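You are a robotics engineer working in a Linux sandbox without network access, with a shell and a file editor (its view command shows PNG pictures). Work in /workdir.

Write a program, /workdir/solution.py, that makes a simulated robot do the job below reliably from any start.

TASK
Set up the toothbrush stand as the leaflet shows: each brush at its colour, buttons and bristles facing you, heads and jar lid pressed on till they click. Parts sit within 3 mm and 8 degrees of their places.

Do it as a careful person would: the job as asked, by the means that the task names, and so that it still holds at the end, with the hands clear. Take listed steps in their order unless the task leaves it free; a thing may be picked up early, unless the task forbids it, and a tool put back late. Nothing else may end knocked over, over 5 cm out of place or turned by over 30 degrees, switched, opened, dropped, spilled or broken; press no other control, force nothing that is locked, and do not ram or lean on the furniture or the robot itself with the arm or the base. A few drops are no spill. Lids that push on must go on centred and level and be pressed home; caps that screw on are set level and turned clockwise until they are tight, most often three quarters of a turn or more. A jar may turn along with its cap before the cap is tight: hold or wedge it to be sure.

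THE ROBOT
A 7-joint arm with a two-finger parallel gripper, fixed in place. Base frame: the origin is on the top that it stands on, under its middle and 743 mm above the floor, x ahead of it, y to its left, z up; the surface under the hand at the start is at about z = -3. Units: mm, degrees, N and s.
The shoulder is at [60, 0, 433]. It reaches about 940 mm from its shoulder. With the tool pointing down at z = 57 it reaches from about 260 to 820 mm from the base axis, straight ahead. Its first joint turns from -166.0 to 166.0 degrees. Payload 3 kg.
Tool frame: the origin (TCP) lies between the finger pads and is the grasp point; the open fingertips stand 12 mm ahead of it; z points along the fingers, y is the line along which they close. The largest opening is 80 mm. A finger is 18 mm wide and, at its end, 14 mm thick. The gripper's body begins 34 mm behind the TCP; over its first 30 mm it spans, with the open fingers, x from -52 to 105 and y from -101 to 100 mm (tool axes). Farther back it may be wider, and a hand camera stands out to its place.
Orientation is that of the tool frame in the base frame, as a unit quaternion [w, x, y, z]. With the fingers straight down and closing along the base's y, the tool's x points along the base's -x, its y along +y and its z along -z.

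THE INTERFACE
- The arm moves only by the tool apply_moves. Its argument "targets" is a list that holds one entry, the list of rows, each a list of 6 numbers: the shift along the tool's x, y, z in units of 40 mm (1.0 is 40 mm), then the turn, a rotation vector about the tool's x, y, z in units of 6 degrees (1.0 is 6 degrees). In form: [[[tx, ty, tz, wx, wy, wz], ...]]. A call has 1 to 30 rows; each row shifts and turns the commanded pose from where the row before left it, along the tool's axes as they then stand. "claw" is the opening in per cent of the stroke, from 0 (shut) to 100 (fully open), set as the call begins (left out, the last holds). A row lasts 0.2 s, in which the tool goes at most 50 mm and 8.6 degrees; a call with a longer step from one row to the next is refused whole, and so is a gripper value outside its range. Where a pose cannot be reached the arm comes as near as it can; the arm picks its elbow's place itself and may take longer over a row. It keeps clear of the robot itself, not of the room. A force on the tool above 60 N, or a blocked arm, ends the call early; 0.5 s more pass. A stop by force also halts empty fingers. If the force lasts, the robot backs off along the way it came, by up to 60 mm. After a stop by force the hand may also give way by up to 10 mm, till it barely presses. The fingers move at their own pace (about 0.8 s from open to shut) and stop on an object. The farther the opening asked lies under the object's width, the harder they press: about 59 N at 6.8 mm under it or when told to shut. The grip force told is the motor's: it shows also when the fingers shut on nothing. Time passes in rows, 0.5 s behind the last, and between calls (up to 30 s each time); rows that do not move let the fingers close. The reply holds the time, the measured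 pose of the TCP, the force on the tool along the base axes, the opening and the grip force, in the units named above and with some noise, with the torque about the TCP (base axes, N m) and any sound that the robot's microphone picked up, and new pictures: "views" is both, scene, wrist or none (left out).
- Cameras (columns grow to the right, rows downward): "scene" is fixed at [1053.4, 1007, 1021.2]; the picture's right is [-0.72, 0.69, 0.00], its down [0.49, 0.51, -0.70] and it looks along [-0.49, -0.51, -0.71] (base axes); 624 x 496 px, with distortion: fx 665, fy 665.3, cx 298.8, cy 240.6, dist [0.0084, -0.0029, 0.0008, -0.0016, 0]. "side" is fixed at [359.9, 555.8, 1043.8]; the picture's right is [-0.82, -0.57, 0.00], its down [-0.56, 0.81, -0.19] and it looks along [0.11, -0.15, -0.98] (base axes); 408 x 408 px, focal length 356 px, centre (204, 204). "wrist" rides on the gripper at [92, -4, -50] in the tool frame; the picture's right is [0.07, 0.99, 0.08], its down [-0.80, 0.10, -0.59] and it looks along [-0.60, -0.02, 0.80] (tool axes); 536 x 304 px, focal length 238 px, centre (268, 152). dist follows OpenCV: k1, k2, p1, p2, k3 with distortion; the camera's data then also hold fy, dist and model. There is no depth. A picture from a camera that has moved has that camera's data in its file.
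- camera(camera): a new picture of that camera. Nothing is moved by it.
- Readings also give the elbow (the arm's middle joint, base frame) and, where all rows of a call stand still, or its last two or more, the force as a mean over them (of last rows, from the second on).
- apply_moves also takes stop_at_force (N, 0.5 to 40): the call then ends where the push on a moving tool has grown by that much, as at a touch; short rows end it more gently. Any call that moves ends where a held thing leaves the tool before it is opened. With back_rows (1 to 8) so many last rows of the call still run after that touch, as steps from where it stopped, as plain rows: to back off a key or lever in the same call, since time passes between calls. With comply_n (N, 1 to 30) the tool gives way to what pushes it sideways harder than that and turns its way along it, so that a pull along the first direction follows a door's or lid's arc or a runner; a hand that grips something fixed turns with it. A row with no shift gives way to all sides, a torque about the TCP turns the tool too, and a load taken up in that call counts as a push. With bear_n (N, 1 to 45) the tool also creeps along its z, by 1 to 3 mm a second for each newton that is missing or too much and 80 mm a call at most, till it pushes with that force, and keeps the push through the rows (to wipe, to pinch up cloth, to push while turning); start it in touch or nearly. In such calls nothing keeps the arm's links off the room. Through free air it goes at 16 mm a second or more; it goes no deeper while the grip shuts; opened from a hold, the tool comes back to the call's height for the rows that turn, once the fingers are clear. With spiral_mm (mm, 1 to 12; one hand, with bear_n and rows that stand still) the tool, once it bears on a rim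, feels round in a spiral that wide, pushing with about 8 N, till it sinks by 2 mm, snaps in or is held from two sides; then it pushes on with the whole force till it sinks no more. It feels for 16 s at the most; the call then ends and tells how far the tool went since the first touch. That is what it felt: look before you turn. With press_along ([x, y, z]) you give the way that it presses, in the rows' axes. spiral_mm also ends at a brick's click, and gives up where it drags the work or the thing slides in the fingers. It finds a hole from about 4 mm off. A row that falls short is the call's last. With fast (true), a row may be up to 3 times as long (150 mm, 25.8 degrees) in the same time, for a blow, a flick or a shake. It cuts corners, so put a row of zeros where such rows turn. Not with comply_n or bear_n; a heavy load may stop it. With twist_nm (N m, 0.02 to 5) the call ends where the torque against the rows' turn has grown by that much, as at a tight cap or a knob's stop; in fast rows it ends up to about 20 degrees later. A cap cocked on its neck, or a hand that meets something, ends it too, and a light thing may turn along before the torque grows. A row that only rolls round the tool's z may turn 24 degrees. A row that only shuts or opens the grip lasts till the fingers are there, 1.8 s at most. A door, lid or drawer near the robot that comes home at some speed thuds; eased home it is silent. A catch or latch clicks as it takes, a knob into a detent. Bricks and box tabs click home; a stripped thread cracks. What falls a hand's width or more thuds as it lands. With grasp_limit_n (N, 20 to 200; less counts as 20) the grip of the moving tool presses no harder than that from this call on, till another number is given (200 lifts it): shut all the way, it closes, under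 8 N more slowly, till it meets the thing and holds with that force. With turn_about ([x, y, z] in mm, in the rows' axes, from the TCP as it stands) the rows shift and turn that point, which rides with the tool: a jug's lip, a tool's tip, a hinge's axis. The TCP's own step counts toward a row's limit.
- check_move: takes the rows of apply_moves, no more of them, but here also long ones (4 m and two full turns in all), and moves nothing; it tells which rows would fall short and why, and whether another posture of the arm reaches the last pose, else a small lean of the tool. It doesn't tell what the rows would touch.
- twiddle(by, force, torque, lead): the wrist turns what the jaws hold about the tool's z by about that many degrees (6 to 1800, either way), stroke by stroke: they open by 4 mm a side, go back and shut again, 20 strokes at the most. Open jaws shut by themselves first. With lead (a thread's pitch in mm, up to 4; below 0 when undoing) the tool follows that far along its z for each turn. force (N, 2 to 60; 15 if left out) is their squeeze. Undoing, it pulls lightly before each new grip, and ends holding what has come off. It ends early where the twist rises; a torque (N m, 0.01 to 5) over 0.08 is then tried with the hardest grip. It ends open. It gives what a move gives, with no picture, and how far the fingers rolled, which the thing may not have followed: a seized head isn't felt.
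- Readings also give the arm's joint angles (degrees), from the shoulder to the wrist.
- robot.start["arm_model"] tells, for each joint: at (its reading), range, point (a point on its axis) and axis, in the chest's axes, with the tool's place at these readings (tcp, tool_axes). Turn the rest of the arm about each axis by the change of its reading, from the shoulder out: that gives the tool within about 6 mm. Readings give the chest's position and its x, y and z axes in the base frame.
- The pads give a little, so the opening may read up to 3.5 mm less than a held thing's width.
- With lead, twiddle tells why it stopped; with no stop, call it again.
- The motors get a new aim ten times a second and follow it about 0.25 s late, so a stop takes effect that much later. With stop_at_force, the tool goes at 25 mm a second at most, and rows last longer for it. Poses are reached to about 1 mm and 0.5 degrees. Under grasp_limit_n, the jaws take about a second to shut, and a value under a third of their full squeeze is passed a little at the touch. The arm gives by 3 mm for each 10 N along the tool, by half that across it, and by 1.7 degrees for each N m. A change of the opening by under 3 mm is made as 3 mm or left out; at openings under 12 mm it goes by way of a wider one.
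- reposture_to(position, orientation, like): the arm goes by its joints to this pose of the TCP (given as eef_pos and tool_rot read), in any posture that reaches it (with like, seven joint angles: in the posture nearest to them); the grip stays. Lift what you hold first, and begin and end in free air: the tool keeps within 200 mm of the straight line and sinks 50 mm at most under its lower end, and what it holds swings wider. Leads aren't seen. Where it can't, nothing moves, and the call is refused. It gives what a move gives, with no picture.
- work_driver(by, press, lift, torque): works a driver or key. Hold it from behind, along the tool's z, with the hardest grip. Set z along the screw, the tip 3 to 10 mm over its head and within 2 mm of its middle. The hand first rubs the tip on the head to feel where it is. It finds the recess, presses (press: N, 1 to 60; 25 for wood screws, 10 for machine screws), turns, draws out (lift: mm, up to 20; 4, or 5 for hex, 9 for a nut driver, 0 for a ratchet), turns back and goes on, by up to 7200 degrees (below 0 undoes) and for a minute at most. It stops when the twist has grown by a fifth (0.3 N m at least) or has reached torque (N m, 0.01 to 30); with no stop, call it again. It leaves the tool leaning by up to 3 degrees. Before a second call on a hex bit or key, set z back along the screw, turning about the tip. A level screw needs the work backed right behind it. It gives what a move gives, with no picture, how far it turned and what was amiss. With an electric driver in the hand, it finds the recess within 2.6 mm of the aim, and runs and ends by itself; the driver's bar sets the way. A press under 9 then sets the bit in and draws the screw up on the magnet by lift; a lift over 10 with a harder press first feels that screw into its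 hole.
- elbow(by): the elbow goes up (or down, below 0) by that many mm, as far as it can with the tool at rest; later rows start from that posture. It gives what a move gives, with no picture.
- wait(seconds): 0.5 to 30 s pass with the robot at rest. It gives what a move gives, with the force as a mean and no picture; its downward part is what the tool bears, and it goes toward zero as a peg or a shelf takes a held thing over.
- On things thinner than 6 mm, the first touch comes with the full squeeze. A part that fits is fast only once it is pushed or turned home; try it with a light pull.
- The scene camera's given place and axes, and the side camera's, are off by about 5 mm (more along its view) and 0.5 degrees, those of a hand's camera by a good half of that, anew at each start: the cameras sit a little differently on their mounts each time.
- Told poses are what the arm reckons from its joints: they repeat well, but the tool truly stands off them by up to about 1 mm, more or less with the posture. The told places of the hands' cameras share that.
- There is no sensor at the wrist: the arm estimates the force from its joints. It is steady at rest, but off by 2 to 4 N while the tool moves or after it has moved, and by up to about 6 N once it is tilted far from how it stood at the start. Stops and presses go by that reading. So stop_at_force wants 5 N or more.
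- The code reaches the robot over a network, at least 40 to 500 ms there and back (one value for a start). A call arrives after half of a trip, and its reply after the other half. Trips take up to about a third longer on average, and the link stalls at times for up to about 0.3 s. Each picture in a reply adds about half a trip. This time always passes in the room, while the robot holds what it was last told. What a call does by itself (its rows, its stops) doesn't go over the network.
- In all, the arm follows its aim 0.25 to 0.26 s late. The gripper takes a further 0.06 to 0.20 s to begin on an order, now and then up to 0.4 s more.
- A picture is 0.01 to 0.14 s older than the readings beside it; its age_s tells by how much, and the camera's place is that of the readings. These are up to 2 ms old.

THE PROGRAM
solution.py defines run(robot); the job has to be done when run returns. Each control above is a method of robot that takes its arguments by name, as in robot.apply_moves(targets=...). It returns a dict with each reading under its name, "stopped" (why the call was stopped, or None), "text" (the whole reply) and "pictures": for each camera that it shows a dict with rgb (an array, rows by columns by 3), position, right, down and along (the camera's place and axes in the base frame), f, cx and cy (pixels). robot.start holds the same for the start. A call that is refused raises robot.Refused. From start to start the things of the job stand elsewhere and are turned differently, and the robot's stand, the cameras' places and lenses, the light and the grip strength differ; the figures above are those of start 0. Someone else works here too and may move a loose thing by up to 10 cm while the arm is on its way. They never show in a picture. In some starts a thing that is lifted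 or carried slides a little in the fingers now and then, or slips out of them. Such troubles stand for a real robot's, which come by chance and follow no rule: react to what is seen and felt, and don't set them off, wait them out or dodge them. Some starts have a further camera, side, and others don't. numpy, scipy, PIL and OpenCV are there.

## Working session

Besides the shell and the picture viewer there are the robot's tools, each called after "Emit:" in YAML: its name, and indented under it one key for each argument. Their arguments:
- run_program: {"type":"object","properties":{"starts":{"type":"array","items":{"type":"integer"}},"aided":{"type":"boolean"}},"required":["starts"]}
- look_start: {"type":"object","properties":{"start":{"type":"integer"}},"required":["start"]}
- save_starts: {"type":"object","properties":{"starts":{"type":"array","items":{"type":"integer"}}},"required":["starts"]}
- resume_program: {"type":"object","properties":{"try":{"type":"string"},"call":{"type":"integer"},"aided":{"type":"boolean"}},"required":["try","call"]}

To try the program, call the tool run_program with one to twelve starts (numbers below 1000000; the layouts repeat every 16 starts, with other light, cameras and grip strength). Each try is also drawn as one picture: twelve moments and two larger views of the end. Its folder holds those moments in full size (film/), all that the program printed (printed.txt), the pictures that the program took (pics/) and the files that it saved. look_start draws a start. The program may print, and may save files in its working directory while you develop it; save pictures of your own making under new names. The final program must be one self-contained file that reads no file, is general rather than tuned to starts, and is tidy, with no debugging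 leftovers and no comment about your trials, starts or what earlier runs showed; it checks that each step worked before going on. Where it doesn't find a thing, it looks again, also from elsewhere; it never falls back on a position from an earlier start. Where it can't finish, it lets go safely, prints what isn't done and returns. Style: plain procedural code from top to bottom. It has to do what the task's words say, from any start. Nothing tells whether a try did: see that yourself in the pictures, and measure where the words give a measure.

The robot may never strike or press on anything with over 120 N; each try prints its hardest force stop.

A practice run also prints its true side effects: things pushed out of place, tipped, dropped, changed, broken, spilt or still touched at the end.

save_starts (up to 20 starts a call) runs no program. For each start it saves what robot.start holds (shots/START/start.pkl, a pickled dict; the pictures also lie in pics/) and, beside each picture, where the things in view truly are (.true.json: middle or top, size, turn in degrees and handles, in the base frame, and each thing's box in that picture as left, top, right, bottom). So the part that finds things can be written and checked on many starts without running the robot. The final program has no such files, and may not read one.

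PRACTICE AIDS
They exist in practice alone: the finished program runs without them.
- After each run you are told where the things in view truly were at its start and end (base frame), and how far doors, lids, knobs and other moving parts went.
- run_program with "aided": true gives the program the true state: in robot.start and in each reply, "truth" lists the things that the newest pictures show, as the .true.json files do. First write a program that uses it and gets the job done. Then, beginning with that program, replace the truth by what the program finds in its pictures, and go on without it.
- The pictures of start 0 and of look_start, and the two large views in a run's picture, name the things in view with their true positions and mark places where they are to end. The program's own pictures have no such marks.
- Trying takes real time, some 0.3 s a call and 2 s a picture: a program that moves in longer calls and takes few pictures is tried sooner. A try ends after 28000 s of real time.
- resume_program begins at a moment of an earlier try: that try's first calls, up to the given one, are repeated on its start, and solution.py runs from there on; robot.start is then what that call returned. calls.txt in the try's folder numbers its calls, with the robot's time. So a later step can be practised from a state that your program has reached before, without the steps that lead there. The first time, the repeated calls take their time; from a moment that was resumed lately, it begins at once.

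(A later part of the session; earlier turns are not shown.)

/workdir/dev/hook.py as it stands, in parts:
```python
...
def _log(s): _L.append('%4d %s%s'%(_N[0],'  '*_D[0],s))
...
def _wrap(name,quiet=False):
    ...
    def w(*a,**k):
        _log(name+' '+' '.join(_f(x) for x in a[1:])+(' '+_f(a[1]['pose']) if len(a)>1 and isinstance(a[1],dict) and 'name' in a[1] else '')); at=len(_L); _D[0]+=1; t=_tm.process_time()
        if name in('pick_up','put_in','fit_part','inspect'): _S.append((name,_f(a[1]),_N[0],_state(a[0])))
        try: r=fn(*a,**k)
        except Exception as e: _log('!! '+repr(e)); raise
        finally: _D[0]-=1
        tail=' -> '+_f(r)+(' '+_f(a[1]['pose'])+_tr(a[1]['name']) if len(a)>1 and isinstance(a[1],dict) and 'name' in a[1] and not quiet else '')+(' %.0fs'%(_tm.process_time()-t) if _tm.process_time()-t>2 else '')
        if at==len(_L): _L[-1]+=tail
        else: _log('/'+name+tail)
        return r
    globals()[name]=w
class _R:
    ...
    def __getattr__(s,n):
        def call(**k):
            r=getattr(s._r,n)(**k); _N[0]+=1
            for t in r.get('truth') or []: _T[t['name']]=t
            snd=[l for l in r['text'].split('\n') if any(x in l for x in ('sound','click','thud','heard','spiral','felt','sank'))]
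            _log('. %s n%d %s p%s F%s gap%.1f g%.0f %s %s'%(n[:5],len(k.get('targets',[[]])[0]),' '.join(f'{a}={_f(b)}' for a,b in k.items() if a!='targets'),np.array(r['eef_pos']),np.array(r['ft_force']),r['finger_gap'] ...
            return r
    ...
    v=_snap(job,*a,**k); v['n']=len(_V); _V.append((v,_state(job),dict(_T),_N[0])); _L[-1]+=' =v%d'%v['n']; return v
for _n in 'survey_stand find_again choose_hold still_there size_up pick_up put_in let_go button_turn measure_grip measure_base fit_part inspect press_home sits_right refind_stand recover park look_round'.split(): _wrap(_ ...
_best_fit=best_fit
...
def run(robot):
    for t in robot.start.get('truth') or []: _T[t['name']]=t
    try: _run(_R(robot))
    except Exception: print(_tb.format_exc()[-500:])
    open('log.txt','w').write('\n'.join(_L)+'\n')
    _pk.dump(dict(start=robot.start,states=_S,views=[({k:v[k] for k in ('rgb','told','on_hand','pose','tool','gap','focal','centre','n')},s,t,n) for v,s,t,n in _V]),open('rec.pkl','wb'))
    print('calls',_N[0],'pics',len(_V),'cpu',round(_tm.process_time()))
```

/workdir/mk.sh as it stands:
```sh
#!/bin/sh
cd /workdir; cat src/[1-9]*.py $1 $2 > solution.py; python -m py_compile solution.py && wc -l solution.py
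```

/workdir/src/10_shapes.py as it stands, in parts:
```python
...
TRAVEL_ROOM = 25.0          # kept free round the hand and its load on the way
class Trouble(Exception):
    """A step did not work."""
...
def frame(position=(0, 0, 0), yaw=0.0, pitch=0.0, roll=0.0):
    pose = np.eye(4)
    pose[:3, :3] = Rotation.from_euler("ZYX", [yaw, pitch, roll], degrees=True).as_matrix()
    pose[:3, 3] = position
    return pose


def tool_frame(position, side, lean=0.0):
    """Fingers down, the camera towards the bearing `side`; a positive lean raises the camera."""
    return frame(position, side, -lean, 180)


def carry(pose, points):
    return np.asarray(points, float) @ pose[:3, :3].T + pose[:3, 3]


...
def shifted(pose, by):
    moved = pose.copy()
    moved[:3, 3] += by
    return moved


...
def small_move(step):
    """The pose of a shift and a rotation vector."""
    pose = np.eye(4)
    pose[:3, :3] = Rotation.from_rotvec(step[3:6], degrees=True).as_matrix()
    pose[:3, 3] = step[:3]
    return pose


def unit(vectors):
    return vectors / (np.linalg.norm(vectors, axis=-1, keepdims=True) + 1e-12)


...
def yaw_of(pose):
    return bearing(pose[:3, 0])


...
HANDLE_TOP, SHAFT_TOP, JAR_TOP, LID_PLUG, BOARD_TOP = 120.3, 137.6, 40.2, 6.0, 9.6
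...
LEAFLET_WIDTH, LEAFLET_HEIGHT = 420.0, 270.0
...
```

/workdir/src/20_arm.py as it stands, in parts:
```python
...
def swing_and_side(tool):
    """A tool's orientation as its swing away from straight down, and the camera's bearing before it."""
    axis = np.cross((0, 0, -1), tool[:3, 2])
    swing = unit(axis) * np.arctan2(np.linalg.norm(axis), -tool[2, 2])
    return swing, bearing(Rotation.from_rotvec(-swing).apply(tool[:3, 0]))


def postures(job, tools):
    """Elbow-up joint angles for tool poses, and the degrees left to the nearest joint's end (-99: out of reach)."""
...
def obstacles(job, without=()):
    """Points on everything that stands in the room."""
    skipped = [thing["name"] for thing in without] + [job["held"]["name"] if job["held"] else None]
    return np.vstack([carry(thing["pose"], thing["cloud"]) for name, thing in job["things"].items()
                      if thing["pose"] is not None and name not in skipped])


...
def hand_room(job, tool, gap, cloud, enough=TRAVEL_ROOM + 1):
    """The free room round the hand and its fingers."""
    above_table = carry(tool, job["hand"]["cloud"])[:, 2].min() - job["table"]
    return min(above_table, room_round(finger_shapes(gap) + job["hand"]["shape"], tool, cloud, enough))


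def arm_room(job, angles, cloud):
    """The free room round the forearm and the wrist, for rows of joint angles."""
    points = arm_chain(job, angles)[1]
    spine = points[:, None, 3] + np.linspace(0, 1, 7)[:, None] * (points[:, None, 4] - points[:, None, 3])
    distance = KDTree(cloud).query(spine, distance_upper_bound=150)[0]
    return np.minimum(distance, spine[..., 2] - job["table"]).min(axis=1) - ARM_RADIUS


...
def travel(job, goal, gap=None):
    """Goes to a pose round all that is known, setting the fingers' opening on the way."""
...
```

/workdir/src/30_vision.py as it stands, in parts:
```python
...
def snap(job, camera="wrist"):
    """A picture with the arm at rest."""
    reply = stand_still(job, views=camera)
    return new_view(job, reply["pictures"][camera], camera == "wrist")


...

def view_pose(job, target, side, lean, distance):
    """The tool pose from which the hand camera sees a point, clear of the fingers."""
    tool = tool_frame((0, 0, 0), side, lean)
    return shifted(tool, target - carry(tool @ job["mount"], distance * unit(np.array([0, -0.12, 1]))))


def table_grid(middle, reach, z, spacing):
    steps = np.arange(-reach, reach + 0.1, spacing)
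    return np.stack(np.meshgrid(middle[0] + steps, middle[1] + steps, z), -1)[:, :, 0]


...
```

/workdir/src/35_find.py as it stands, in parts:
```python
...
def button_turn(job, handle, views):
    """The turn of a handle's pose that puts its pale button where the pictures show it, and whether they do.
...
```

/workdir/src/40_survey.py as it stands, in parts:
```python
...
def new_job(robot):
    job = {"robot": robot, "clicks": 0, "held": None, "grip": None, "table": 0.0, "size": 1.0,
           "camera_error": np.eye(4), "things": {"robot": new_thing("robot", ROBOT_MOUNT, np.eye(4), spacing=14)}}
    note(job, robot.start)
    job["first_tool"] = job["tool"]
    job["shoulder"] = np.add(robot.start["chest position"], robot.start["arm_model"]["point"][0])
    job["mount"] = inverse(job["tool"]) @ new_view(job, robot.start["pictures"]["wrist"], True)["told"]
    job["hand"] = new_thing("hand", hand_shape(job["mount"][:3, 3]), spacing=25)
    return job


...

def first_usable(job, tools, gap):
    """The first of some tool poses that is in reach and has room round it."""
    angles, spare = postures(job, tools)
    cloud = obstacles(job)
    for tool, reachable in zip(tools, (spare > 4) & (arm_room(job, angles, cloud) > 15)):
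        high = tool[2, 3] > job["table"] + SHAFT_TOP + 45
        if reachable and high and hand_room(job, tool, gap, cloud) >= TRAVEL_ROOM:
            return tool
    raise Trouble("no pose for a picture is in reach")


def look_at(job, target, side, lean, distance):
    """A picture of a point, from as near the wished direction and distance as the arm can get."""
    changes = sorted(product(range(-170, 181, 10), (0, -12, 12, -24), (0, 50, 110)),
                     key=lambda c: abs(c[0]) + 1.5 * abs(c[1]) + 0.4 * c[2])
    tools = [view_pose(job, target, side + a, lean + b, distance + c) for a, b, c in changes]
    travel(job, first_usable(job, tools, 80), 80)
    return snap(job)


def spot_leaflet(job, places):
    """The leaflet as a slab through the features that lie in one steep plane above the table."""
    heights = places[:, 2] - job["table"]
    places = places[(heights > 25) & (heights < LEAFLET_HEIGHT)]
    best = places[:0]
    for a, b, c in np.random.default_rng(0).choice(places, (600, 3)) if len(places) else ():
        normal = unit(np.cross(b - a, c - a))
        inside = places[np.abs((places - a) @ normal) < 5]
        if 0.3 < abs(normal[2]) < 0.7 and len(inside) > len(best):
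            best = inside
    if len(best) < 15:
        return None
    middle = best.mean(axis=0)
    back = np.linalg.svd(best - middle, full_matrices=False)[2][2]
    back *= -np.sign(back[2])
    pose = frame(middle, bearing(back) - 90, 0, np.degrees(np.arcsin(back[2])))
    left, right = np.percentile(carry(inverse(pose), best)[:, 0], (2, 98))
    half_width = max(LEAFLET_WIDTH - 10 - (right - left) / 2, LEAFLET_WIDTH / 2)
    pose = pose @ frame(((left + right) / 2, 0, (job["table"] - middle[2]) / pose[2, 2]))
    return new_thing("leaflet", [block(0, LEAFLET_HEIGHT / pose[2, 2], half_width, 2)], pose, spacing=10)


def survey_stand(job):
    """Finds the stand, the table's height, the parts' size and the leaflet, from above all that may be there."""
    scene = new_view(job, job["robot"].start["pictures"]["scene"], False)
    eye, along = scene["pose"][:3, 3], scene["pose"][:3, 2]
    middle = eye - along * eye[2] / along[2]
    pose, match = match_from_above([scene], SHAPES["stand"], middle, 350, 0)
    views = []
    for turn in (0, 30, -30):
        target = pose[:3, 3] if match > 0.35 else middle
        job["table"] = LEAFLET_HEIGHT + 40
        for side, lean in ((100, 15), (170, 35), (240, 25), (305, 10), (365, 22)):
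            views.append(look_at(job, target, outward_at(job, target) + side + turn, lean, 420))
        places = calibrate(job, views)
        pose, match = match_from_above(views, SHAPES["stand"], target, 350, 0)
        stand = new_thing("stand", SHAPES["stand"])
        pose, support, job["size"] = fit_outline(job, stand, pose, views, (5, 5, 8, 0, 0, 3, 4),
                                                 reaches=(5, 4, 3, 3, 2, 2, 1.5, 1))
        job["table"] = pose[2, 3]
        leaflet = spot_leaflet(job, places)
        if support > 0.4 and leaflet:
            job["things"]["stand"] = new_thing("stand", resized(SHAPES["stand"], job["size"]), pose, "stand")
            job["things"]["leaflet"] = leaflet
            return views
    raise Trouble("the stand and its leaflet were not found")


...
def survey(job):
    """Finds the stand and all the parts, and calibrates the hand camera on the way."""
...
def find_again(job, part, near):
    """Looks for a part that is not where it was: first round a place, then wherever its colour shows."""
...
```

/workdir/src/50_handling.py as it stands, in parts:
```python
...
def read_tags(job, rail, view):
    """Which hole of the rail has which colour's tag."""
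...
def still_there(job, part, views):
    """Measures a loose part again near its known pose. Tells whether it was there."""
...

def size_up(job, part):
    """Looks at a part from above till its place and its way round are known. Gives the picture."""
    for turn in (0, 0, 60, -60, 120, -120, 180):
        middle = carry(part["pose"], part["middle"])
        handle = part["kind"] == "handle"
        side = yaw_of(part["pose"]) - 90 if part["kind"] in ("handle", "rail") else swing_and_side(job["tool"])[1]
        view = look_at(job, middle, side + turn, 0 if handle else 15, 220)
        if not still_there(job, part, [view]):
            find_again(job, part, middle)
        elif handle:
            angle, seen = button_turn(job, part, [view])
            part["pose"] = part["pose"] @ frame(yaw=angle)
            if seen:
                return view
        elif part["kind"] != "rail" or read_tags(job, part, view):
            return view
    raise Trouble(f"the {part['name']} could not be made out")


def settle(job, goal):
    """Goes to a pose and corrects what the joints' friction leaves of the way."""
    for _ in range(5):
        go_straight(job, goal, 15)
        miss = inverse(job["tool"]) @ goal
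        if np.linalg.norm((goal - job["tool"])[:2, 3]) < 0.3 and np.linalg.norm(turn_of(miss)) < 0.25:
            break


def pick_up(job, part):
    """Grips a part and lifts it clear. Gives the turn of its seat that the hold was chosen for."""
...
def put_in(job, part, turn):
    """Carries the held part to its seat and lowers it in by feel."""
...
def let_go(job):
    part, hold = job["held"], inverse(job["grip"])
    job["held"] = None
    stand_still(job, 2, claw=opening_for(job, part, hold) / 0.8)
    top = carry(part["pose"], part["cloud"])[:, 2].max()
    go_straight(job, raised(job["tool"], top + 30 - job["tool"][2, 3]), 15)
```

Emit:
run_program:
  starts: [0,4]
  aided: true

```text
start 0: the program ran to its end; ended at 0 s after 0 calls; force stops 0; side effects: none; picture: runs/007_start0/film.png
truly, at the start (base frame, mm): toothbrush stand middle [432.0, 279.0, 16.0], turned -154.0 degrees; white brush rail middle [206.0, 361.0, 15.0], turned 107.0 degrees; red toothbrush handle middle [677.0, 336.0, 77.0], turned -39.0 degrees; red toothbrush head middle [741.0, 437.0, 44.0], turned -176.0 degrees; yellow toothbrush handle middle [733.0, 349.0, 77.0], turned -162.0 degrees; yellow toothbrush head middle [629.0, 398.0, 44.0], turned -159.0 degrees; green toothbrush handle middle [621.0, 323.0, 77.0], turned -167.0 degrees; green toothbrush head middle [664.0, 391.0, 44.0], turned 170.0 degrees; blue toothbrush handle middle [789.0, 362.0, 77.0], turned 23.0 degrees; blue toothbrush head middle [721.0, 412.0, 44.0], turned -150.0 degrees; teal rinsing cup middle [62.0, 278.0, 44.0], turned -170.0 degrees; pink toothpaste tube middle [156.0, 282.0, 62.0], turned 40.0 degrees; orange sand timer middle [24.0, 339.0, 42.0], turned -50.0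 degrees; white floss pick jar middle [97.0, 353.0, 27.0], turned 113.0 degrees; bamboo jar lid middle [54.0, 435.0, 15.0], turned 66.0 degrees; rinsing things board middle [122.0, 332.0, 2.0], turned -164.0 degrees
truly, at the end (base frame, mm): toothbrush stand middle [432.0, 279.0, 16.0], turned -154.0 degrees; white brush rail middle [206.0, 361.0, 15.0], turned 107.0 degrees; red toothbrush handle middle [677.0, 336.0, 77.0], turned -39.0 degrees; red toothbrush head middle [741.0, 437.0, 44.0], turned -176.0 degrees; yellow toothbrush handle middle [733.0, 349.0, 77.0], turned -162.0 degrees; yellow toothbrush head middle [629.0, 398.0, 44.0], turned -159.0 degrees; green toothbrush handle middle [621.0, 323.0, 77.0], turned -167.0 degrees; green toothbrush head middle [664.0, 391.0, 44.0], turned 170.0 degrees; blue toothbrush handle middle [789.0, 362.0, 77.0], turned 23.0 degrees; blue toothbrush head middle [721.0, 412.0, 44.0], turned -150.0 degrees; teal rinsing cup middle [62.0, 278.0, 44.0], turned -170.0 degrees; pink toothpaste tube middle [156.0, 282.0, 62.0], turned 40.0 degrees; orange sand timer middle [24.0, 339.0, 42.0], turned -50.0 degrees; white floss pick jar middle [97.0, 353.0, 27.0], turned 113.0 degrees; bamboo jar lid middle [54.0, 435.0, 15.0], turned 66.0 degrees; rinsing things board middle [122.0, 332.0, 2.0], turned -164.0 degrees
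, line 997, in survey_stand
    views.append(look_at(job, target, outward_at(job, target) + side + turn, lean, 420))
                 ~~~~~~~^^^^^^^^^^^^^^^^^^^^^^^^^^^^^^^^^^^^^^^^^^^^^^^^^^^^^^^^^^^^^^^
  File "solution.py", line 960, in look_at
    travel(job, first_usable(job, tools, 80), 80)
                ~~~~~~~~~~~~^^^^^^^^^^^^^^^^
  File "solution.py", line 952, in first_usable
    raise Trouble("no pose for a picture is in reach")
<run_path>.Trouble: no pose for a picture is in reach

calls 0 pics 0 cpu 1

start 4: the program ran to its end; ended at 0 s after 0 calls; force stops 0; side effects: none; picture: runs/007_start4/film.png
truly, at the start (base frame, mm): toothbrush stand middle [329.0, 354.0, 13.0], turned 134.0 degrees; white brush rail middle [265.0, 626.0, 12.0], turned 61.0 degrees; red toothbrush handle middle [591.0, 89.0, 70.0], turned 124.0 degrees; red toothbrush head middle [686.0, 101.0, 39.0], turned 162.0 degrees; yellow toothbrush handle middle [558.0, 132.0, 70.0], turned 21.0 degrees; yellow toothbrush head middle [619.0, 163.0, 39.0], turned 125.0 degrees; green toothbrush handle middle [624.0, 45.0, 70.0], turned 29.0 degrees; green toothbrush head middle [627.0, 113.0, 39.0], turned 131.0 degrees; blue toothbrush handle middle [525.0, 176.0, 70.0], turned -177.0 degrees; blue toothbrush head middle [589.0, 209.0, 39.0], turned 120.0 degrees; teal rinsing cup middle [109.0, 639.0, 39.0], turned 73.0 degrees; pink toothpaste tube middle [193.0, 604.0, 57.0], turned -146.0 degrees; orange sand timer middle [144.0, 705.0, 38.0], turned -34.0 degrees; white floss pick jar middle [221.0, 701.0, 24.0], turned 173.0 degrees; bamboo jar lid middle [177.0, 752.0, 12.0], turned 141.0 degrees; toothbrush board middle [597.0, 128.0,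 4.0], turned 127.0 degrees
truly, at the end (base frame, mm): toothbrush stand middle [329.0, 354.0, 13.0], turned 134.0 degrees; white brush rail middle [265.0, 626.0, 12.0], turned 61.0 degrees; red toothbrush handle middle [591.0, 89.0, 70.0], turned 124.0 degrees; red toothbrush head middle [686.0, 101.0, 39.0], turned 162.0 degrees; yellow toothbrush handle middle [558.0, 132.0, 70.0], turned 21.0 degrees; yellow toothbrush head middle [619.0, 163.0, 39.0], turned 125.0 degrees; green toothbrush handle middle [624.0, 45.0, 70.0], turned 29.0 degrees; green toothbrush head middle [627.0, 113.0, 39.0], turned 131.0 degrees; blue toothbrush handle middle [525.0, 176.0, 70.0], turned -177.0 degrees; blue toothbrush head middle [589.0, 209.0, 39.0], turned 120.0 degrees; teal rinsing cup middle [109.0, 639.0, 39.0], turned 73.0 degrees; pink toothpaste tube middle [193.0, 604.0, 57.0], turned -146.0 degrees; orange sand timer middle [144.0, 705.0, 38.0], turned -34.0 degrees; white floss pick jar middle [221.0, 701.0, 24.0], turned 173.0 degrees; bamboo jar lid middle [177.0, 752.0, 12.0], turned 141.0 degrees; toothbrush board middle [597.0, 128.0, 4.0], turned 127.0 degrees
, line 997, in survey_stand
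    views.append(look_at(job, target, outward_at(job, target) + side + turn, lean, 420))
                 ~~~~~~~^^^^^^^^^^^^^^^^^^^^^^^^^^^^^^^^^^^^^^^^^^^^^^^^^^^^^^^^^^^^^^^
  File "solution.py", line 960, in look_at
    travel(job, first_usable(job, tools, 80), 80)
                ~~~~~~~~~~~~^^^^^^^^^^^^^^^^
  File "solution.py", line 952, in first_usable
    raise Trouble("no pose for a picture is in reach")
<run_path>.Trouble: no pose for a picture is in reach

calls 0 pics 0 cpu 1
```

```bash
cd /workdir && python - <<'E'
s=open('src/40_survey.py').read()
s=s.replace('''"table": 0.0, "size": 1.0,
           ''','''"table": 0.0, "size": 1.0,
           "lowest": LEAFLET_HEIGHT + 40, ''').replace('''        job["table"] = LEAFLET_HEIGHT + 40
''','').replace('''            job["things"]["leaflet"] = leaflet
''','''            job["things"]["leaflet"], job["lowest"] = leaflet, job["table"]
''')
open('src/40_survey.py','w').write(s)
s=open('src/20_arm.py').read()
s=s.replace('job["table"]','job["lowest"]')
open('src/20_arm.py','w').write(s)
E
./mk.sh dev/hook.py
```

```text
1362 solution.py
```

Emit:
run_program:
  starts: [0]
  aided: true

```text
start 0: the program ran to its end; ended at 302 s after 120 calls; force stops 0; side effects: none; picture: runs/008_start0/film.png
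truly, at the start (base frame, mm): toothbrush stand middle [432.0, 279.0, 16.0], turned -154.0 degrees; white brush rail middle [206.0, 361.0, 15.0], turned 107.0 degrees; red toothbrush handle middle [677.0, 336.0, 77.0], turned -39.0 degrees; red toothbrush head middle [741.0, 437.0, 44.0], turned -176.0 degrees; yellow toothbrush handle middle [733.0, 349.0, 77.0], turned -162.0 degrees; yellow toothbrush head middle [629.0, 398.0, 44.0], turned -159.0 degrees; green toothbrush handle middle [621.0, 323.0, 77.0], turned -167.0 degrees; green toothbrush head middle [664.0, 391.0, 44.0], turned 170.0 degrees; blue toothbrush handle middle [789.0, 362.0, 77.0], turned 23.0 degrees; blue toothbrush head middle [721.0, 412.0, 44.0], turned -150.0 degrees; teal rinsing cup middle [62.0, 278.0, 44.0], turned -170.0 degrees; pink toothpaste tube middle [156.0, 282.0, 62.0], turned 40.0 degrees; orange sand timer middle [24.0, 339.0, 42.0], turned -50.0 degrees; white floss pick jar middle [97.0, 353.0, 27.0], turned 113.0 degrees; bamboo jar lid middle [54.0, 435.0, 15.0], turned 66.0 degrees; rinsing things board middle [122.0, 332.0, 2.0], turned -164.0 degrees
truly, at the end (base frame, mm): toothbrush stand middle [431.0, 279.0, 16.0], turned -153.0 degrees; white brush rail middle [448.0, 246.0, 22.0], turned -153.0 degrees; red toothbrush handle middle [529.0, 283.0, 85.0], turned -152.0 degrees; red toothbrush head middle [741.0, 437.0, 44.0], turned -176.0 degrees; yellow toothbrush handle middle [476.0, 257.0, 85.0], turned -151.0 degrees; yellow toothbrush head middle [629.0, 398.0, 44.0], turned -159.0 degrees; green toothbrush handle middle [424.0, 230.0, 85.0], turned -152.0 degrees; green toothbrush head middle [664.0, 391.0, 44.0], turned 170.0 degrees;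 blue toothbrush handle middle [789.0, 362.0, 77.0], turned 23.0 degrees; blue toothbrush head middle [721.0, 412.0, 44.0], turned -150.0 degrees; teal rinsing cup middle [62.0, 278.0, 44.0], turned -170.0 degrees; pink toothpaste tube middle [156.0, 282.0, 62.0], turned 40.0 degrees; orange sand timer middle [24.0, 339.0, 42.0], turned -50.0 degrees; white floss pick jar middle [97.0, 353.0, 27.0], turned 113.0 degrees; bamboo jar lid middle [54.0, 435.0, 15.0], turned 66.0 degrees; toothbrush board middle [698.0, 371.0, 8.0], turned -167.0 degrees
solution.py", line 1289, in run
    turn = pick_up(job, part)
  File "solution.py", line 1325, in w
    try: r=fn(*a,**k)
           ~~^^^^^^^^
  File "solution.py", line 1208, in pick_up
    views = [size_up(job, part)]
             ~~~~~~~^^^^^^^^^^^
  File "solution.py", line 1325, in w
    try: r=fn(*a,**k)
           ~~^^^^^^^^
  File "solution.py", line 1194, in size_up
    raise Trouble(f"the {part['name']} could not be made out")
<run_path>.Trouble: the blue handle could not be made out

calls 120 pics 37 cpu 31
```

```bash
cd /workdir && grep -v "search" runs/008_start0/log.txt | sed -n '28,95p' | cut -c1-190; grep -n "button_turn" runs/008_start0/log.txt | cut -c1-200
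```

```text
  26 . apply n17 claw=100.00 p[103.6 341.4 251. ] F[-1.5  1.9  0.1] gap80.0 g0  
  27 . apply n1 views=wrist p[103.8 341.3 250.7] F[-1.1  1.9  0.1] gap80.0 g0   =v11
  28 . apply n14 claw=100.00 p[ 68.  340.9 250.7] F[-0.3  1.7  0.2] gap80.0 g0  
  29 . apply n1 views=wrist p[ 68.  340.8 250.6] F[-0.5  1.9  0.2] gap80.0 g0   =v12
  30 . elbow n0 by=100 p[ 68.  340.8 250.6] F[-0.2  1.8  0.2] gap80.0 g0  
  31 . apply n16 claw=100.00 p[ 55.8 355.  250.2] F[0.9 1.6 0.9] gap80.0 g0  
  32 . apply n1 views=wrist p[ 55.8 355.1 250.3] F[0.9 1.4 0.9] gap80.0 g0   =v13
  32 button_turn red handle (v0 v1 v2 v3 v4 v6 v7) P[677.3 335.9 6.7 y-0.0 t0.0] -> (-40 True) P[677.3 335.9 6.7 y-0.0 t0.0] TRUE[677 336 7 y-39 t0]
  32 button_turn yellow handle (v0 v1 v2 v3 v4 v6 v7) P[733.1 349.1 6.8 y-0.0 t0.0] -> (-166 False) P[733.1 349.1 6.8 y-0.0 t0.0] TRUE[733 349 7 y-162 t0]
  32 button_turn green handle (v0 v1 v2 v3 v4 v6 v7) P[621.4 322.7 6.4 y-0.0 t0.0] -> (-164 True) P[621.4 322.7 6.4 y-0.0 t0.0] TRUE[621 323 7 y-167 t0]
  32 button_turn blue handle (v0 v1 v2 v3 v4 v6 v7) P[789.0 362.4 6.5 y-0.0 t0.0] -> (-179 False) P[789.0 362.4 6.5 y-0.0 t0.0] TRUE[789 362 7 y23 t0]
  32 pick_up rail P[206.0 361.0 5.9 y106.5 t0.0]
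  32   size_up rail P[206.0 361.0 5.9 y106.5 t0.0]
  33     . elbow n0 by=100 p[ 55.8 355.  250.3] F[1.  1.5 0.8] gap80.0 g0  
  34     . apply n26 claw=100.00 p[203.5 346.4 202.1] F[-1.9  1.9  0.5] gap80.0 g0  
  35     . apply n1 views=wrist p[203.8 346.6 202.5] F[-1.9  1.9  1.2] gap80.0 g0   =v14
  35     still_there rail (v14) P[206.0 361.0 5.9 y106.5 t0.0]
  35       fit rail (v14) P[206.0 361.0 5.9 y106.5 t0.0] -> P[206.0 360.5 6.0 y106.5 t0.0] 0.99 TRUE[206 361 7 y107 t0]
  35     /still_there -> True P[206.0 360.5 6.0 y106.5 t0.0] TRUE[206 361 7 y107 t0]
  35   /size_up -> v14 P[206.0 360.5 6.0 y106.5 t0.0] TRUE[206 361 7 y107 t0]
  35   choose_hold rail P[448.0 245.8 13.0 y-153.6 t0.0] P[206.0 360.5 6.0 y106.5 t0.0] -> (T[-0.0 -0.0 16.9 s180.0 l0.0] 0) P[206.0 360.5 6.0 y106.5 t0.0] TRUE[206 361 7 y107 t0]
  36   . apply n18 claw=86.78 p[206.  358.8  46.3] F[-1.4  0.8  0.1] gap69.1 g0  
  37   . apply n1 views=wrist p[205.9 359.1  46.8] F[-1.3  0.3  0. ] gap69.1 g0   =v15
  37   still_there rail (v15) P[206.0 360.5 6.0 y106.5 t0.0]
  37     fit rail (v15) P[206.0 360.5 6.0 y106.5 t0.0] -> P[205.1 361.5 5.8 y106.5 t0.0] 0.95 TRUE[206 361 7 y107 t0]
  37   /still_there -> True P[205.1 361.5 5.8 y106.5 t0.0] TRUE[206 361 7 y107 t0]
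  37   still_there rail (v14 v15) P[205.1 361.5 5.8 y106.5 t0.0]
  37     fit rail (v14 v15) P[205.1 361.5 5.8 y106.5 t0.0] -> P[205.2 361.1 5.8 y106.5 t0.0] 0.88 TRUE[206 361 7 y107 t0]
  37   /still_there -> True P[205.2 361.1 5.8 y106.5 t0.0] TRUE[206 361 7 y107 t0]
  38   . apply n2  p[205.5 361.5  37.2] F[-1.7  0.9 -1. ] gap69.1 g0  
  39   . apply n4 stop_at_force=8 p[205.5 360.7  22.9] F[0.2 2.6 1.7] gap69.1 g0  
  40   . apply n2 claw=0 grasp_limit_n=200 p[205.5 360.5  23.1] F[ 0.7 -2.1  7.2] gap48.9 g59  
  41   . apply n5  p[205.  361.5  58.5] F[-1.5  0.  -2.1] gap48.7 g59  
  41 /pick_up -> 0 P[204.8 362.1 41.2 y106.6 t0.1] TRUE[205 362 42 y107 t0]
  41 put_in rail 0 P[204.8 362.1 41.2 y106.6 t0.1]
  42   . apply n20  p[448.3 245.4  64.7] F[ 2.1  1.8 -1.4] gap48.7 g59  
  43   . apply n1 views=wrist p[448.1 245.3  65. ] F[ 2.   1.8 -1.5] gap48.7 g59   =v16
  43   measure_grip v16
  43     fit rail (v16) P[447.5 245.0 47.7 y-154.0 t0.1] -> P[447.7 244.6 47.5 y-154.0 t0.3] 0.85 TRUE[448 245 48 y-154 t0]
  43   /measure_grip -> 0.85
  43   measure_base rail v16 P[447.7 244.6 47.5 y-154.0 t0.3]
  43     fit stand (v16) P[431.7 278.5 -3.8 y-153.6 t0.0] -> P[431.6 277.9 -3.8 y-153.4 t0.0] 0.72 TRUE[432 279 -3 y-154 t0]
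  43   /measure_base -> 0.72 P[447.7 244.6 47.5 y-154.0 t0.3] TRUE[448 245 48 y-154 t0]
  44   . apply n2  p[448.3 245.5  55. ] F[0.5 4.  0.7] gap48.7 g59  
  45   . apply n2  p[449.3 246.3  55. ] F[-0.4  2.3 -0.7] gap48.7 g59  
  46   . apply n2  p[448.2 246.   55.3] F[-0.5  2.1 -2.9] gap48.7 g59  
  47   . apply n20 stop_at_force=6 p[447.6 245.7  31.2] F[-1.8  1.1 -1.1] gap48.7 g58 stopped in row 19: the force on the tool changed by as much as was asked; the commanded pose now lies on
  47 /put_in -> None P[447.2 245.1 13.7 y-153.3 t0.2] TRUE[447 246 15 y-153 t0]
  47 let_go 
  48   . apply n2 claw=74.18 p[447.7 245.7  31.4] F[-1.6  1.4 -0.1] gap59.8 g0  
  49   . apply n3  p[447.9 245.8  59.4] F[-1.   2.3 -1.4] gap59.8 g0  
  49 /let_go -> None
  50 . apply n1 views=wrist p[447.8 245.8  59.2] F[-0.7  2.4 -1.4] gap59.8 g0   =v17
  50 still_there rail (v17) P[447.2 245.1 13.7 y-153.3 t0.2]
  50   fit rail (v17) P[447.2 245.1 13.7 y-153.3 t0.2] -> P[447.4 245.0 13.8 y-153.4 t0.2] 0.95 TRUE[448 245 14 y-153 t0]
  50 /still_there -> True P[447.4 245.0 13.8 y-153.4 t0.2] TRUE[448 245 14 y-153 t0]
  50 pick_up red handle P[677.3 335.9 6.7 y-40.0 t0.0]
  50   size_up red handle P[677.3 335.9 6.7 y-40.0 t0.0]
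  51     . apply n23 claw=100.00 p[657.5 329.7 218.3] F[0.6 1.2 0.5] gap79.8 g0  
  52     . apply n1 views=wrist p[657.2 329.9 218.4] F[0.7 1.3 0.2] gap79.8 g0   =v18
  52     still_there red handle (v18) P[677.3 335.9 6.7 y-40.0 t0.0]
  52       fit red handle (v18) P[677.3 335.9 6.7 y-40.0 t0.0] -> P[677.4 336.1 6.7 y-40.0 t0.0] 0.80 TRUE[677 336 7 y-39 t0]
  52     /still_there -> True P[677.4 336.1 6.7 y-40.0 t0.0] TRUE[677 336 7 y-39 t0]
  52     button_turn red handle (v18) P[677.4 336.1 6.7 y-40.0 t0.0] -> (0 True) P[677.4 336.1 6.7 y-40.0 t0.0] TRUE[677 336 7 y-39 t0]
  52   /size_up -> v18 P[677.4 336.1 6.7 y-40.0 t0.0] TRUE[677 336 7 y-39 t0]
  52   choose_hold red handle P[528.5 282.3 13.5 y-153.4 t0.0] P[677.4 336.1 6.7 y-40.0 t0.0] -> (T[-0.0 0.0 109.7 s10.0 l0.0] 0) P[677.4 336.1 6.7 y-40.0 t0.0] TRUE[677 336 7 y-39 t0]
  53   . apply n14 claw=56.43 p[677.5 335.6 172.6] F[-0.4  2.5 -0.2] gap44.7 g0  
  54   . apply n1 views=wrist p[677.4 335.6 172.8] F[-0.5  2.6 -0.1] gap44.7 g0   =v19
65:  32 button_turn red handle (v0 v1 v2 v3 v4 v6 v7) P[677.3 335.9 6.7 y-0.0 t0.0] -> (-40 True) P[677.3 335.9 6.7 y-0.0 t0.0] TRUE[677 336 7 y-39 t0]
66:  32 button_turn yellow handle (v0 v1 v2 v3 v4 v6 v7) P[733.1 349.1 6.8 y-0.0 t0.0] -> (-166 False) P[733.1 349.1 6.8 y-0.0 t0.0] TRUE[733 349 7 y-162 t0]
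67:  32 button_turn green handle (v0 v1 v2 v3 v4 v6 v7) P[621.4 322.7 6.4 y-0.0 t0.0] -> (-164 True) P[621.4 322.7 6.4 y-0.0 t0.0] TRUE[621 323 7 y-167 t0]
68:  32 button_turn blue handle (v0 v1 v2 v3 v4 v6 v7) P[789.0 362.4 6.5 y-0.0 t0.0] -> (-179 False) P[789.0 362.4 6.5 y-0.0 t0.0] TRUE[789 362 7 y23 t0]
121:  52     button_turn red handle (v18) P[677.4 336.1 6.7 y-40.0 t0.0] -> (0 True) P[677.4 336.1 6.7 y-40.0 t0.0] TRUE[677 336 7 y-39 t0]
165:  68     button_turn yellow handle (v22) P[732.8 349.5 6.9 y-166.0 t0.0] -> (2 True) P[732.8 349.5 6.9 y-166.0 t0.0] TRUE[733 349 7 y-162 t0]
211:  86     button_turn green handle (v26) P[621.4 322.5 6.4 y-164.0 t0.0] -> (-4 True) P[621.4 322.5 6.4 y-164.0 t0.0] TRUE[621 323 7 y-167 t0]
258: 105     button_turn blue handle (v30) P[789.0 362.2 6.5 y-179.0 t0.0] -> (145 False) P[789.0 362.2 6.5 y-179.0 t0.0] TRUE[789 362 7 y23 t0]
265: 108     button_turn blue handle (v31) P[788.6 362.8 6.6 y-34.0 t0.0] -> (53 False) P[788.6 362.8 6.6 y-34.0 t0.0] TRUE[789 362 7 y23 t0]
271: 110     button_turn blue handle (v32) P[789.2 362.6 6.6 y19.0 t0.0] -> (2 False) P[789.2 362.6 6.6 y19.0 t0.0] TRUE[789 362 7 y23 t0]
277: 112     button_turn blue handle (v33) P[788.6 362.8 6.6 y21.0 t0.0] -> (-4 False) P[788.6 362.8 6.6 y21.0 t0.0] TRUE[789 362 7 y23 t0]
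283: 114     button_turn blue handle (v34) P[789.1 362.6 6.6 y17.0 t0.0] -> (-46 False) P[789.1 362.6 6.6 y17.0 t0.0] TRUE[789 362 7 y23 t0]
290: 117     button_turn blue handle (v35) P[789.6 362.8 6.6 y-29.0 t0.0] -> (-153 False) P[789.6 362.8 6.6 y-29.0 t0.0] TRUE[789 362 7 y23 t0]
297: 120     button_turn blue handle (v36) P[788.6 362.3 6.7 y178.0 t0.0] -> (-154 False) P[788.6 362.3 6.7 y178.0 t0.0] TRUE[789 362 7 y23 t0]
```

```bash
cd /workdir && sed -n '126,158p' runs/008_start0/log.txt | grep -v "still_there\|measure_" | cut -c1-170; python - <<'E'
s=open('/workdir/src/30_vision.py').read()
a=s.index('def view_pose'); b=s.index('def table_grid')
s=s[:a]+'''def view_pose(job, target, side, lean, distance, roll):
    """The tool pose from which the hand camera sees a point clear of the fingers, rolled about the line of sight."""
    sight = job["mount"][:3, :3] @ unit(np.array([0, -0.12, 1]))
    tool = tool_frame((0, 0, 0), side, lean) @ small_move(np.r_[0, 0, 0, roll * sight])
    return shifted(tool, target - carry(tool, job["mount"][:3, 3] + distance * sight))


'''+s[b:]
open('/workdir/src/30_vision.py','w').write(s)
s=open('/workdir/src/40_survey.py').read()
a=s.index('def first_usable'); b=s.index('def spot_leaflet')
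s=s[:a]+'''def look_at(job, target, side, lean, distance):
    """A picture of a point, from as near the wished direction and distance as the arm can get."""
    changes = product(range(-170, 181, 10), (0, -12, 12, -24), (0, 50, 110), (0, 25, -25, 50, -50))
    changes = sorted(changes, key=lambda change: np.abs(change) @ (1, 1.5, 0.4, 0.5))
    cloud = obstacles(job)
    for first in range(0, len(changes), 120):
        tools = [view_pose(job, target, side + a, lean + b, distance + c, d) for a, b, c, d in changes[first:first + 120]]
        angles, spare = postures(job, tools)
        for tool in np.array(tools)[(spare > 4) & (arm_room(job, angles, cloud) > 15)]:
            if tool[2, 3] > job["table"] + SHAFT_TOP + 45 and hand_room(job, tool, 80, cloud) >= TRAVEL_ROOM:
                travel(job, tool, 80)
                return snap(job)
    raise Trouble("no pose for a picture is in reach")


'''+s[b:]
open('/workdir/src/40_survey.py','w').write(s)
s=open('/workdir/src/50_handling.py').read()
a=s.index('def size_up'); b=s.index('def settle')
s=s[:a]+'''def size_up(job, part):
    """Looks at a part from above till its place and its way round are known. Gives the last picture."""
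    views = []
    for turn in (0, 0, 40, -40, 100, -100, 180):
        middle = carry(part["pose"], part["middle"])
        handle = part["kind"] == "handle"
        side = yaw_of(part["pose"]) - 90 if part["kind"] in ("handle", "rail") else swing_and_side(job["tool"])[1]
        views.append(look_at(job, middle, side + turn, 0 if handle else 15, 220))
        if not still_there(job, part, views[-1:]):
            find_again(job, part, middle)
            views = []
        elif handle:
            angle, seen = button_turn(job, part, views)
            part["pose"] = part["pose"] @ frame(yaw=angle)
            if seen:
                return views[-1]
        elif part["kind"] != "rail" or read_tags(job, part, views[-1]):
            return views[-1]
    raise Trouble(f"the {part['name']} could not be made out")


'''+s[b:]
open('/workdir/src/50_handling.py','w').write(s)
s=open('/workdir/dev/hook.py').read()
s=s.replace("choose_hold still_there size_up pick_up put_in let_go button_turn measure_grip measure_base","choose_hold size_up pick_up put_in button_turn").replace("r['stopped'] or ''","(r['stopped'] or '')[:46]").replace("print(_tb.format_exc()[-500:])","print(_tb.format_exc()[-200:]); _log(_tb.format_exc())")
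s=s.replace("""            return r
        return call""","""            if 'bear_n' in k: _TX.append(r['text'])
            return r
        return call""").replace("_S=[]","_S=[]; _TX=[]").replace("    open('log.txt'","    open('texts.txt','w').write('\\n\\n'.join(_TX))\n    open('log.txt'")
open('/workdir/dev/hook.py','w').write(s)
E
cat > src/60_main.py <<'E'


def run(robot):
    job = new_job(robot)
    for part in survey(job):
        try:
            turn = pick_up(job, part)
            put_in(job, part, turn)
        except Trouble as trouble:
            print(trouble)
        if job["held"]:
            let_go(job)
            part["placed"] = True
            still_there(job, part, [snap(job)])
E
./mk.sh dev/hook.py
```

```text
  54     fit red handle (v19) P[677.4 336.1 6.7 y-40.0 t0.0] -> P[677.6 335.2 6.8 y-40.0 t0.0] 0.81 TRUE[677 336 7 y-39 t0]
  54     fit red handle (v18 v19) P[677.6 335.2 6.8 y-40.0 t0.0] -> P[677.1 335.6 6.9 y-40.0 t0.0] 0.82 TRUE[677 336 7 y-39 t0]
  55   . apply n2  p[677.5 335.5 164.2] F[-0.6  1.9  0.2] gap44.7 g0  
  56   . apply n11 stop_at_force=8 p[677.7 336.1 116. ] F[-0.6  1.3  0.9] gap44.7 g0  
  57   . apply n2 claw=0 grasp_limit_n=200 p[677.7 335.9 116.1] F[-0.6  0.9  0.9] gap23.5 g59  
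  58   . apply n5  p[677.3 335.8 151. ] F[-0.3  3.3 -3.7] gap23.5 g60  
  58 /pick_up -> 0 P[676.8 336.3 41.8 y-40.1 t0.2] TRUE[676 335 41 y-39 t0]
  58 put_in red handle 0 P[676.8 336.3 41.8 y-40.1 t0.2]
  59   . elbow n0 by=100 p[677.2 336.2 150.8] F[ 1.2  0.6 -1.4] gap23.5 g59  
  60   . apply n25  p[527.9 282.2 151.9] F[ 0.5 -0.3  1.4] gap23.3 g59  
  61   . apply n1 views=wrist p[527.9 282.  152.4] F[-0.8 -0.3  0.3] gap23.3 g59   =v20
  61     fit red handle (v20) P[528.0 282.4 43.2 y-153.6 t0.1] -> P[527.9 282.4 43.2 y-153.6 t0.1] 0.82 TRUE[528 282 43 y-153 t0]
  61     fit rail (v20) P[447.4 245.0 13.8 y-153.4 t0.2] -> P[447.6 246.1 13.8 y-153.4 t0.2] 0.99 TRUE[448 245 14 y-153 t0]
  62   . apply n2  p[529.1 283.2 141.3] F[-0.6  0.3  0.2] gap23.3 g59  
  63   . apply n16 stop_at_force=6 p[529.9 282.9 124. ] F[-2.4  2.   0.8] gap23.3 g59 stopped in row 16: the force on the tool changed by as much as was asked; the comman
  63 /put_in -> None P[529.7 283.2 14.8 y-153.1 t0.1] TRUE[530 284 14 y-152 t0]
  63 let_go 
  64   . apply n2 claw=56.43 p[529.  282.3 124.1] F[-1.2  3.6  0. ] gap45.4 g0  
  65   . apply n6  p[529.2 282.5 185.8] F[-2.8  1.1 -2.3] gap45.4 g0  
  65 /let_go -> None
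  66 . apply n1 views=wrist p[529.  282.6 185.8] F[-2.3  0.7 -2. ] gap45.4 g0   =v21
  66   fit red handle (v21) P[529.7 283.2 14.8 y-153.1 t0.1] -> P[528.6 282.9 14.9 y-153.1 t0.1] 0.86 TRUE[529 283 14 y-152 t0]
  66 pick_up yellow handle P[733.1 349.1 6.8 y-166.0 t0.0]
1366 solution.py
```

Emit:
run_program:
  starts: [0,4]
  aided: true

```text
start 0: the program ran to its end; ended at 633 s after 296 calls; force stops 0; side effects: the hand isn't clear of brushes lid; picture: runs/009_start0/film.png
truly, at the start (base frame, mm): toothbrush stand middle [432.0, 279.0, 16.0], turned -154.0 degrees; white brush rail middle [206.0, 361.0, 15.0], turned 107.0 degrees; red toothbrush handle middle [677.0, 336.0, 77.0], turned -39.0 degrees; red toothbrush head middle [741.0, 437.0, 44.0], turned -176.0 degrees; yellow toothbrush handle middle [733.0, 349.0, 77.0], turned -162.0 degrees; yellow toothbrush head middle [629.0, 398.0, 44.0], turned -159.0 degrees; green toothbrush handle middle [621.0, 323.0, 77.0], turned -167.0 degrees; green toothbrush head middle [664.0, 391.0, 44.0], turned 170.0 degrees; blue toothbrush handle middle [789.0, 362.0, 77.0], turned 23.0 degrees; blue toothbrush head middle [721.0, 412.0, 44.0], turned -150.0 degrees; teal rinsing cup middle [62.0, 278.0, 44.0], turned -170.0 degrees; pink toothpaste tube middle [156.0, 282.0, 62.0], turned 40.0 degrees; orange sand timer middle [24.0, 339.0, 42.0], turned -50.0 degrees; white floss pick jar middle [97.0, 353.0, 27.0], turned 113.0 degrees; bamboo jar lid middle [54.0, 435.0, 15.0], turned 66.0 degrees; rinsing things board middle [122.0, 332.0, 2.0], turned -164.0 degrees
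truly, at the end (base frame, mm): toothbrush stand middle [432.0, 280.0, 16.0], turned -153.0 degrees; white brush rail middle [449.0, 247.0, 22.0], turned -153.0 degrees; red toothbrush handle middle [531.0, 286.0, 85.0], turned -153.0 degrees; red toothbrush head middle [530.0, 288.0, 176.0], turned -154.0 degrees; yellow toothbrush handle middle [478.0, 259.0, 85.0], turned -152.0 degrees; yellow toothbrush head middle [477.0, 261.0, 176.0], turned -153.0 degrees; green toothbrush handle middle [425.0, 232.0, 85.0], turned -151.0 degrees; green toothbrush head middle [424.0, 234.0, 176.0], turned -153.0 degrees; blue toothbrush handle middle [372.0, 204.0, 85.0], turned 83.0 degrees; blue toothbrush head middle [371.0, 206.0, 176.0], turned -150.0 degrees; teal rinsing cup middle [501.0, 352.0, 52.0], turned -133.0 degrees; pink toothpaste tube middle [156.0, 282.0, 62.0], turned 40.0 degrees; orange sand timer middle [389.0, 296.0, 50.0], turned 87.0 degrees; white floss pick jar middle [97.0, 355.0, 27.0], turned 113.0 degrees; bamboo jar lid middle [97.0, 355.0, 50.0], turned -138.0 degrees; rinsing things board middle [122.0, 332.0, 2.0], turned -164.0 degrees
there is no room to grip the tube
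the jar has moved
calls 296 pics 66 cpu 42

start 4: the program ran to its end; ended at 753 s after 409 calls; force stops 0; side effects: brushes paste broken; the hand isn't clear of brushes timer; picture: runs/009_start4/film.png
truly, at the start (base frame, mm): toothbrush stand middle [329.0, 354.0, 13.0], turned 134.0 degrees; white brush rail middle [265.0, 626.0, 12.0], turned 61.0 degrees; red toothbrush handle middle [591.0, 89.0, 70.0], turned 124.0 degrees; red toothbrush head middle [686.0, 101.0, 39.0], turned 162.0 degrees; yellow toothbrush handle middle [558.0, 132.0, 70.0], turned 21.0 degrees; yellow toothbrush head middle [619.0, 163.0, 39.0], turned 125.0 degrees; green toothbrush handle middle [624.0, 45.0, 70.0], turned 29.0 degrees; green toothbrush head middle [627.0, 113.0, 39.0], turned 131.0 degrees; blue toothbrush handle middle [525.0, 176.0, 70.0], turned -177.0 degrees; blue toothbrush head middle [589.0, 209.0, 39.0], turned 120.0 degrees; teal rinsing cup middle [109.0, 639.0, 39.0], turned 73.0 degrees; pink toothpaste tube middle [193.0, 604.0, 57.0], turned -146.0 degrees; orange sand timer middle [144.0, 705.0, 38.0], turned -34.0 degrees; white floss pick jar middle [221.0, 701.0, 24.0], turned 173.0 degrees; bamboo jar lid middle [177.0, 752.0, 12.0], turned 141.0 degrees; toothbrush board middle [597.0, 128.0, 4.0], turned 127.0 degrees
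truly, at the end (base frame, mm): toothbrush stand middle [329.0, 354.0, 13.0], turned 134.0 degrees; white brush rail middle [304.0, 331.0, 18.0], turned 134.0 degrees; red toothbrush handle middle [362.0, 268.0, 78.0], turned 135.0 degrees; red toothbrush head middle [364.0, 269.0, 164.0], turned 135.0 degrees; yellow toothbrush handle middle [322.0, 309.0, 78.0], turned 132.0 degrees; yellow toothbrush head middle [324.0, 311.0, 164.0], turned 133.0 degrees; green toothbrush handle middle [283.0, 350.0, 78.0], turned 133.0 degrees; green toothbrush head middle [284.0, 351.0, 164.0], turned 135.0 degrees; blue toothbrush handle middle [243.0, 390.0, 78.0], turned 135.0 degrees; blue toothbrush head middle [245.0, 392.0, 164.0], turned 134.0 degrees; teal rinsing cup middle [414.0, 312.0, 46.0], turned 97.0 degrees; pink toothpaste tube middle [193.0, 602.0, 57.0], turned -146.0 degrees; orange sand timer middle [331.0, 398.0, 45.0], turned 0.0 degrees; white floss pick jar middle [288.0, 441.0, 30.0], turned 135.0 degrees; bamboo jar lid middle [289.0, 441.0, 53.0], turned 49.0 degrees; rinsing things board middle [203.0, 661.0, -1.0], turned 151.0 degrees
the fingers missed the tube
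the lid did not go in
calls 409 pics 68 cpu 56
```

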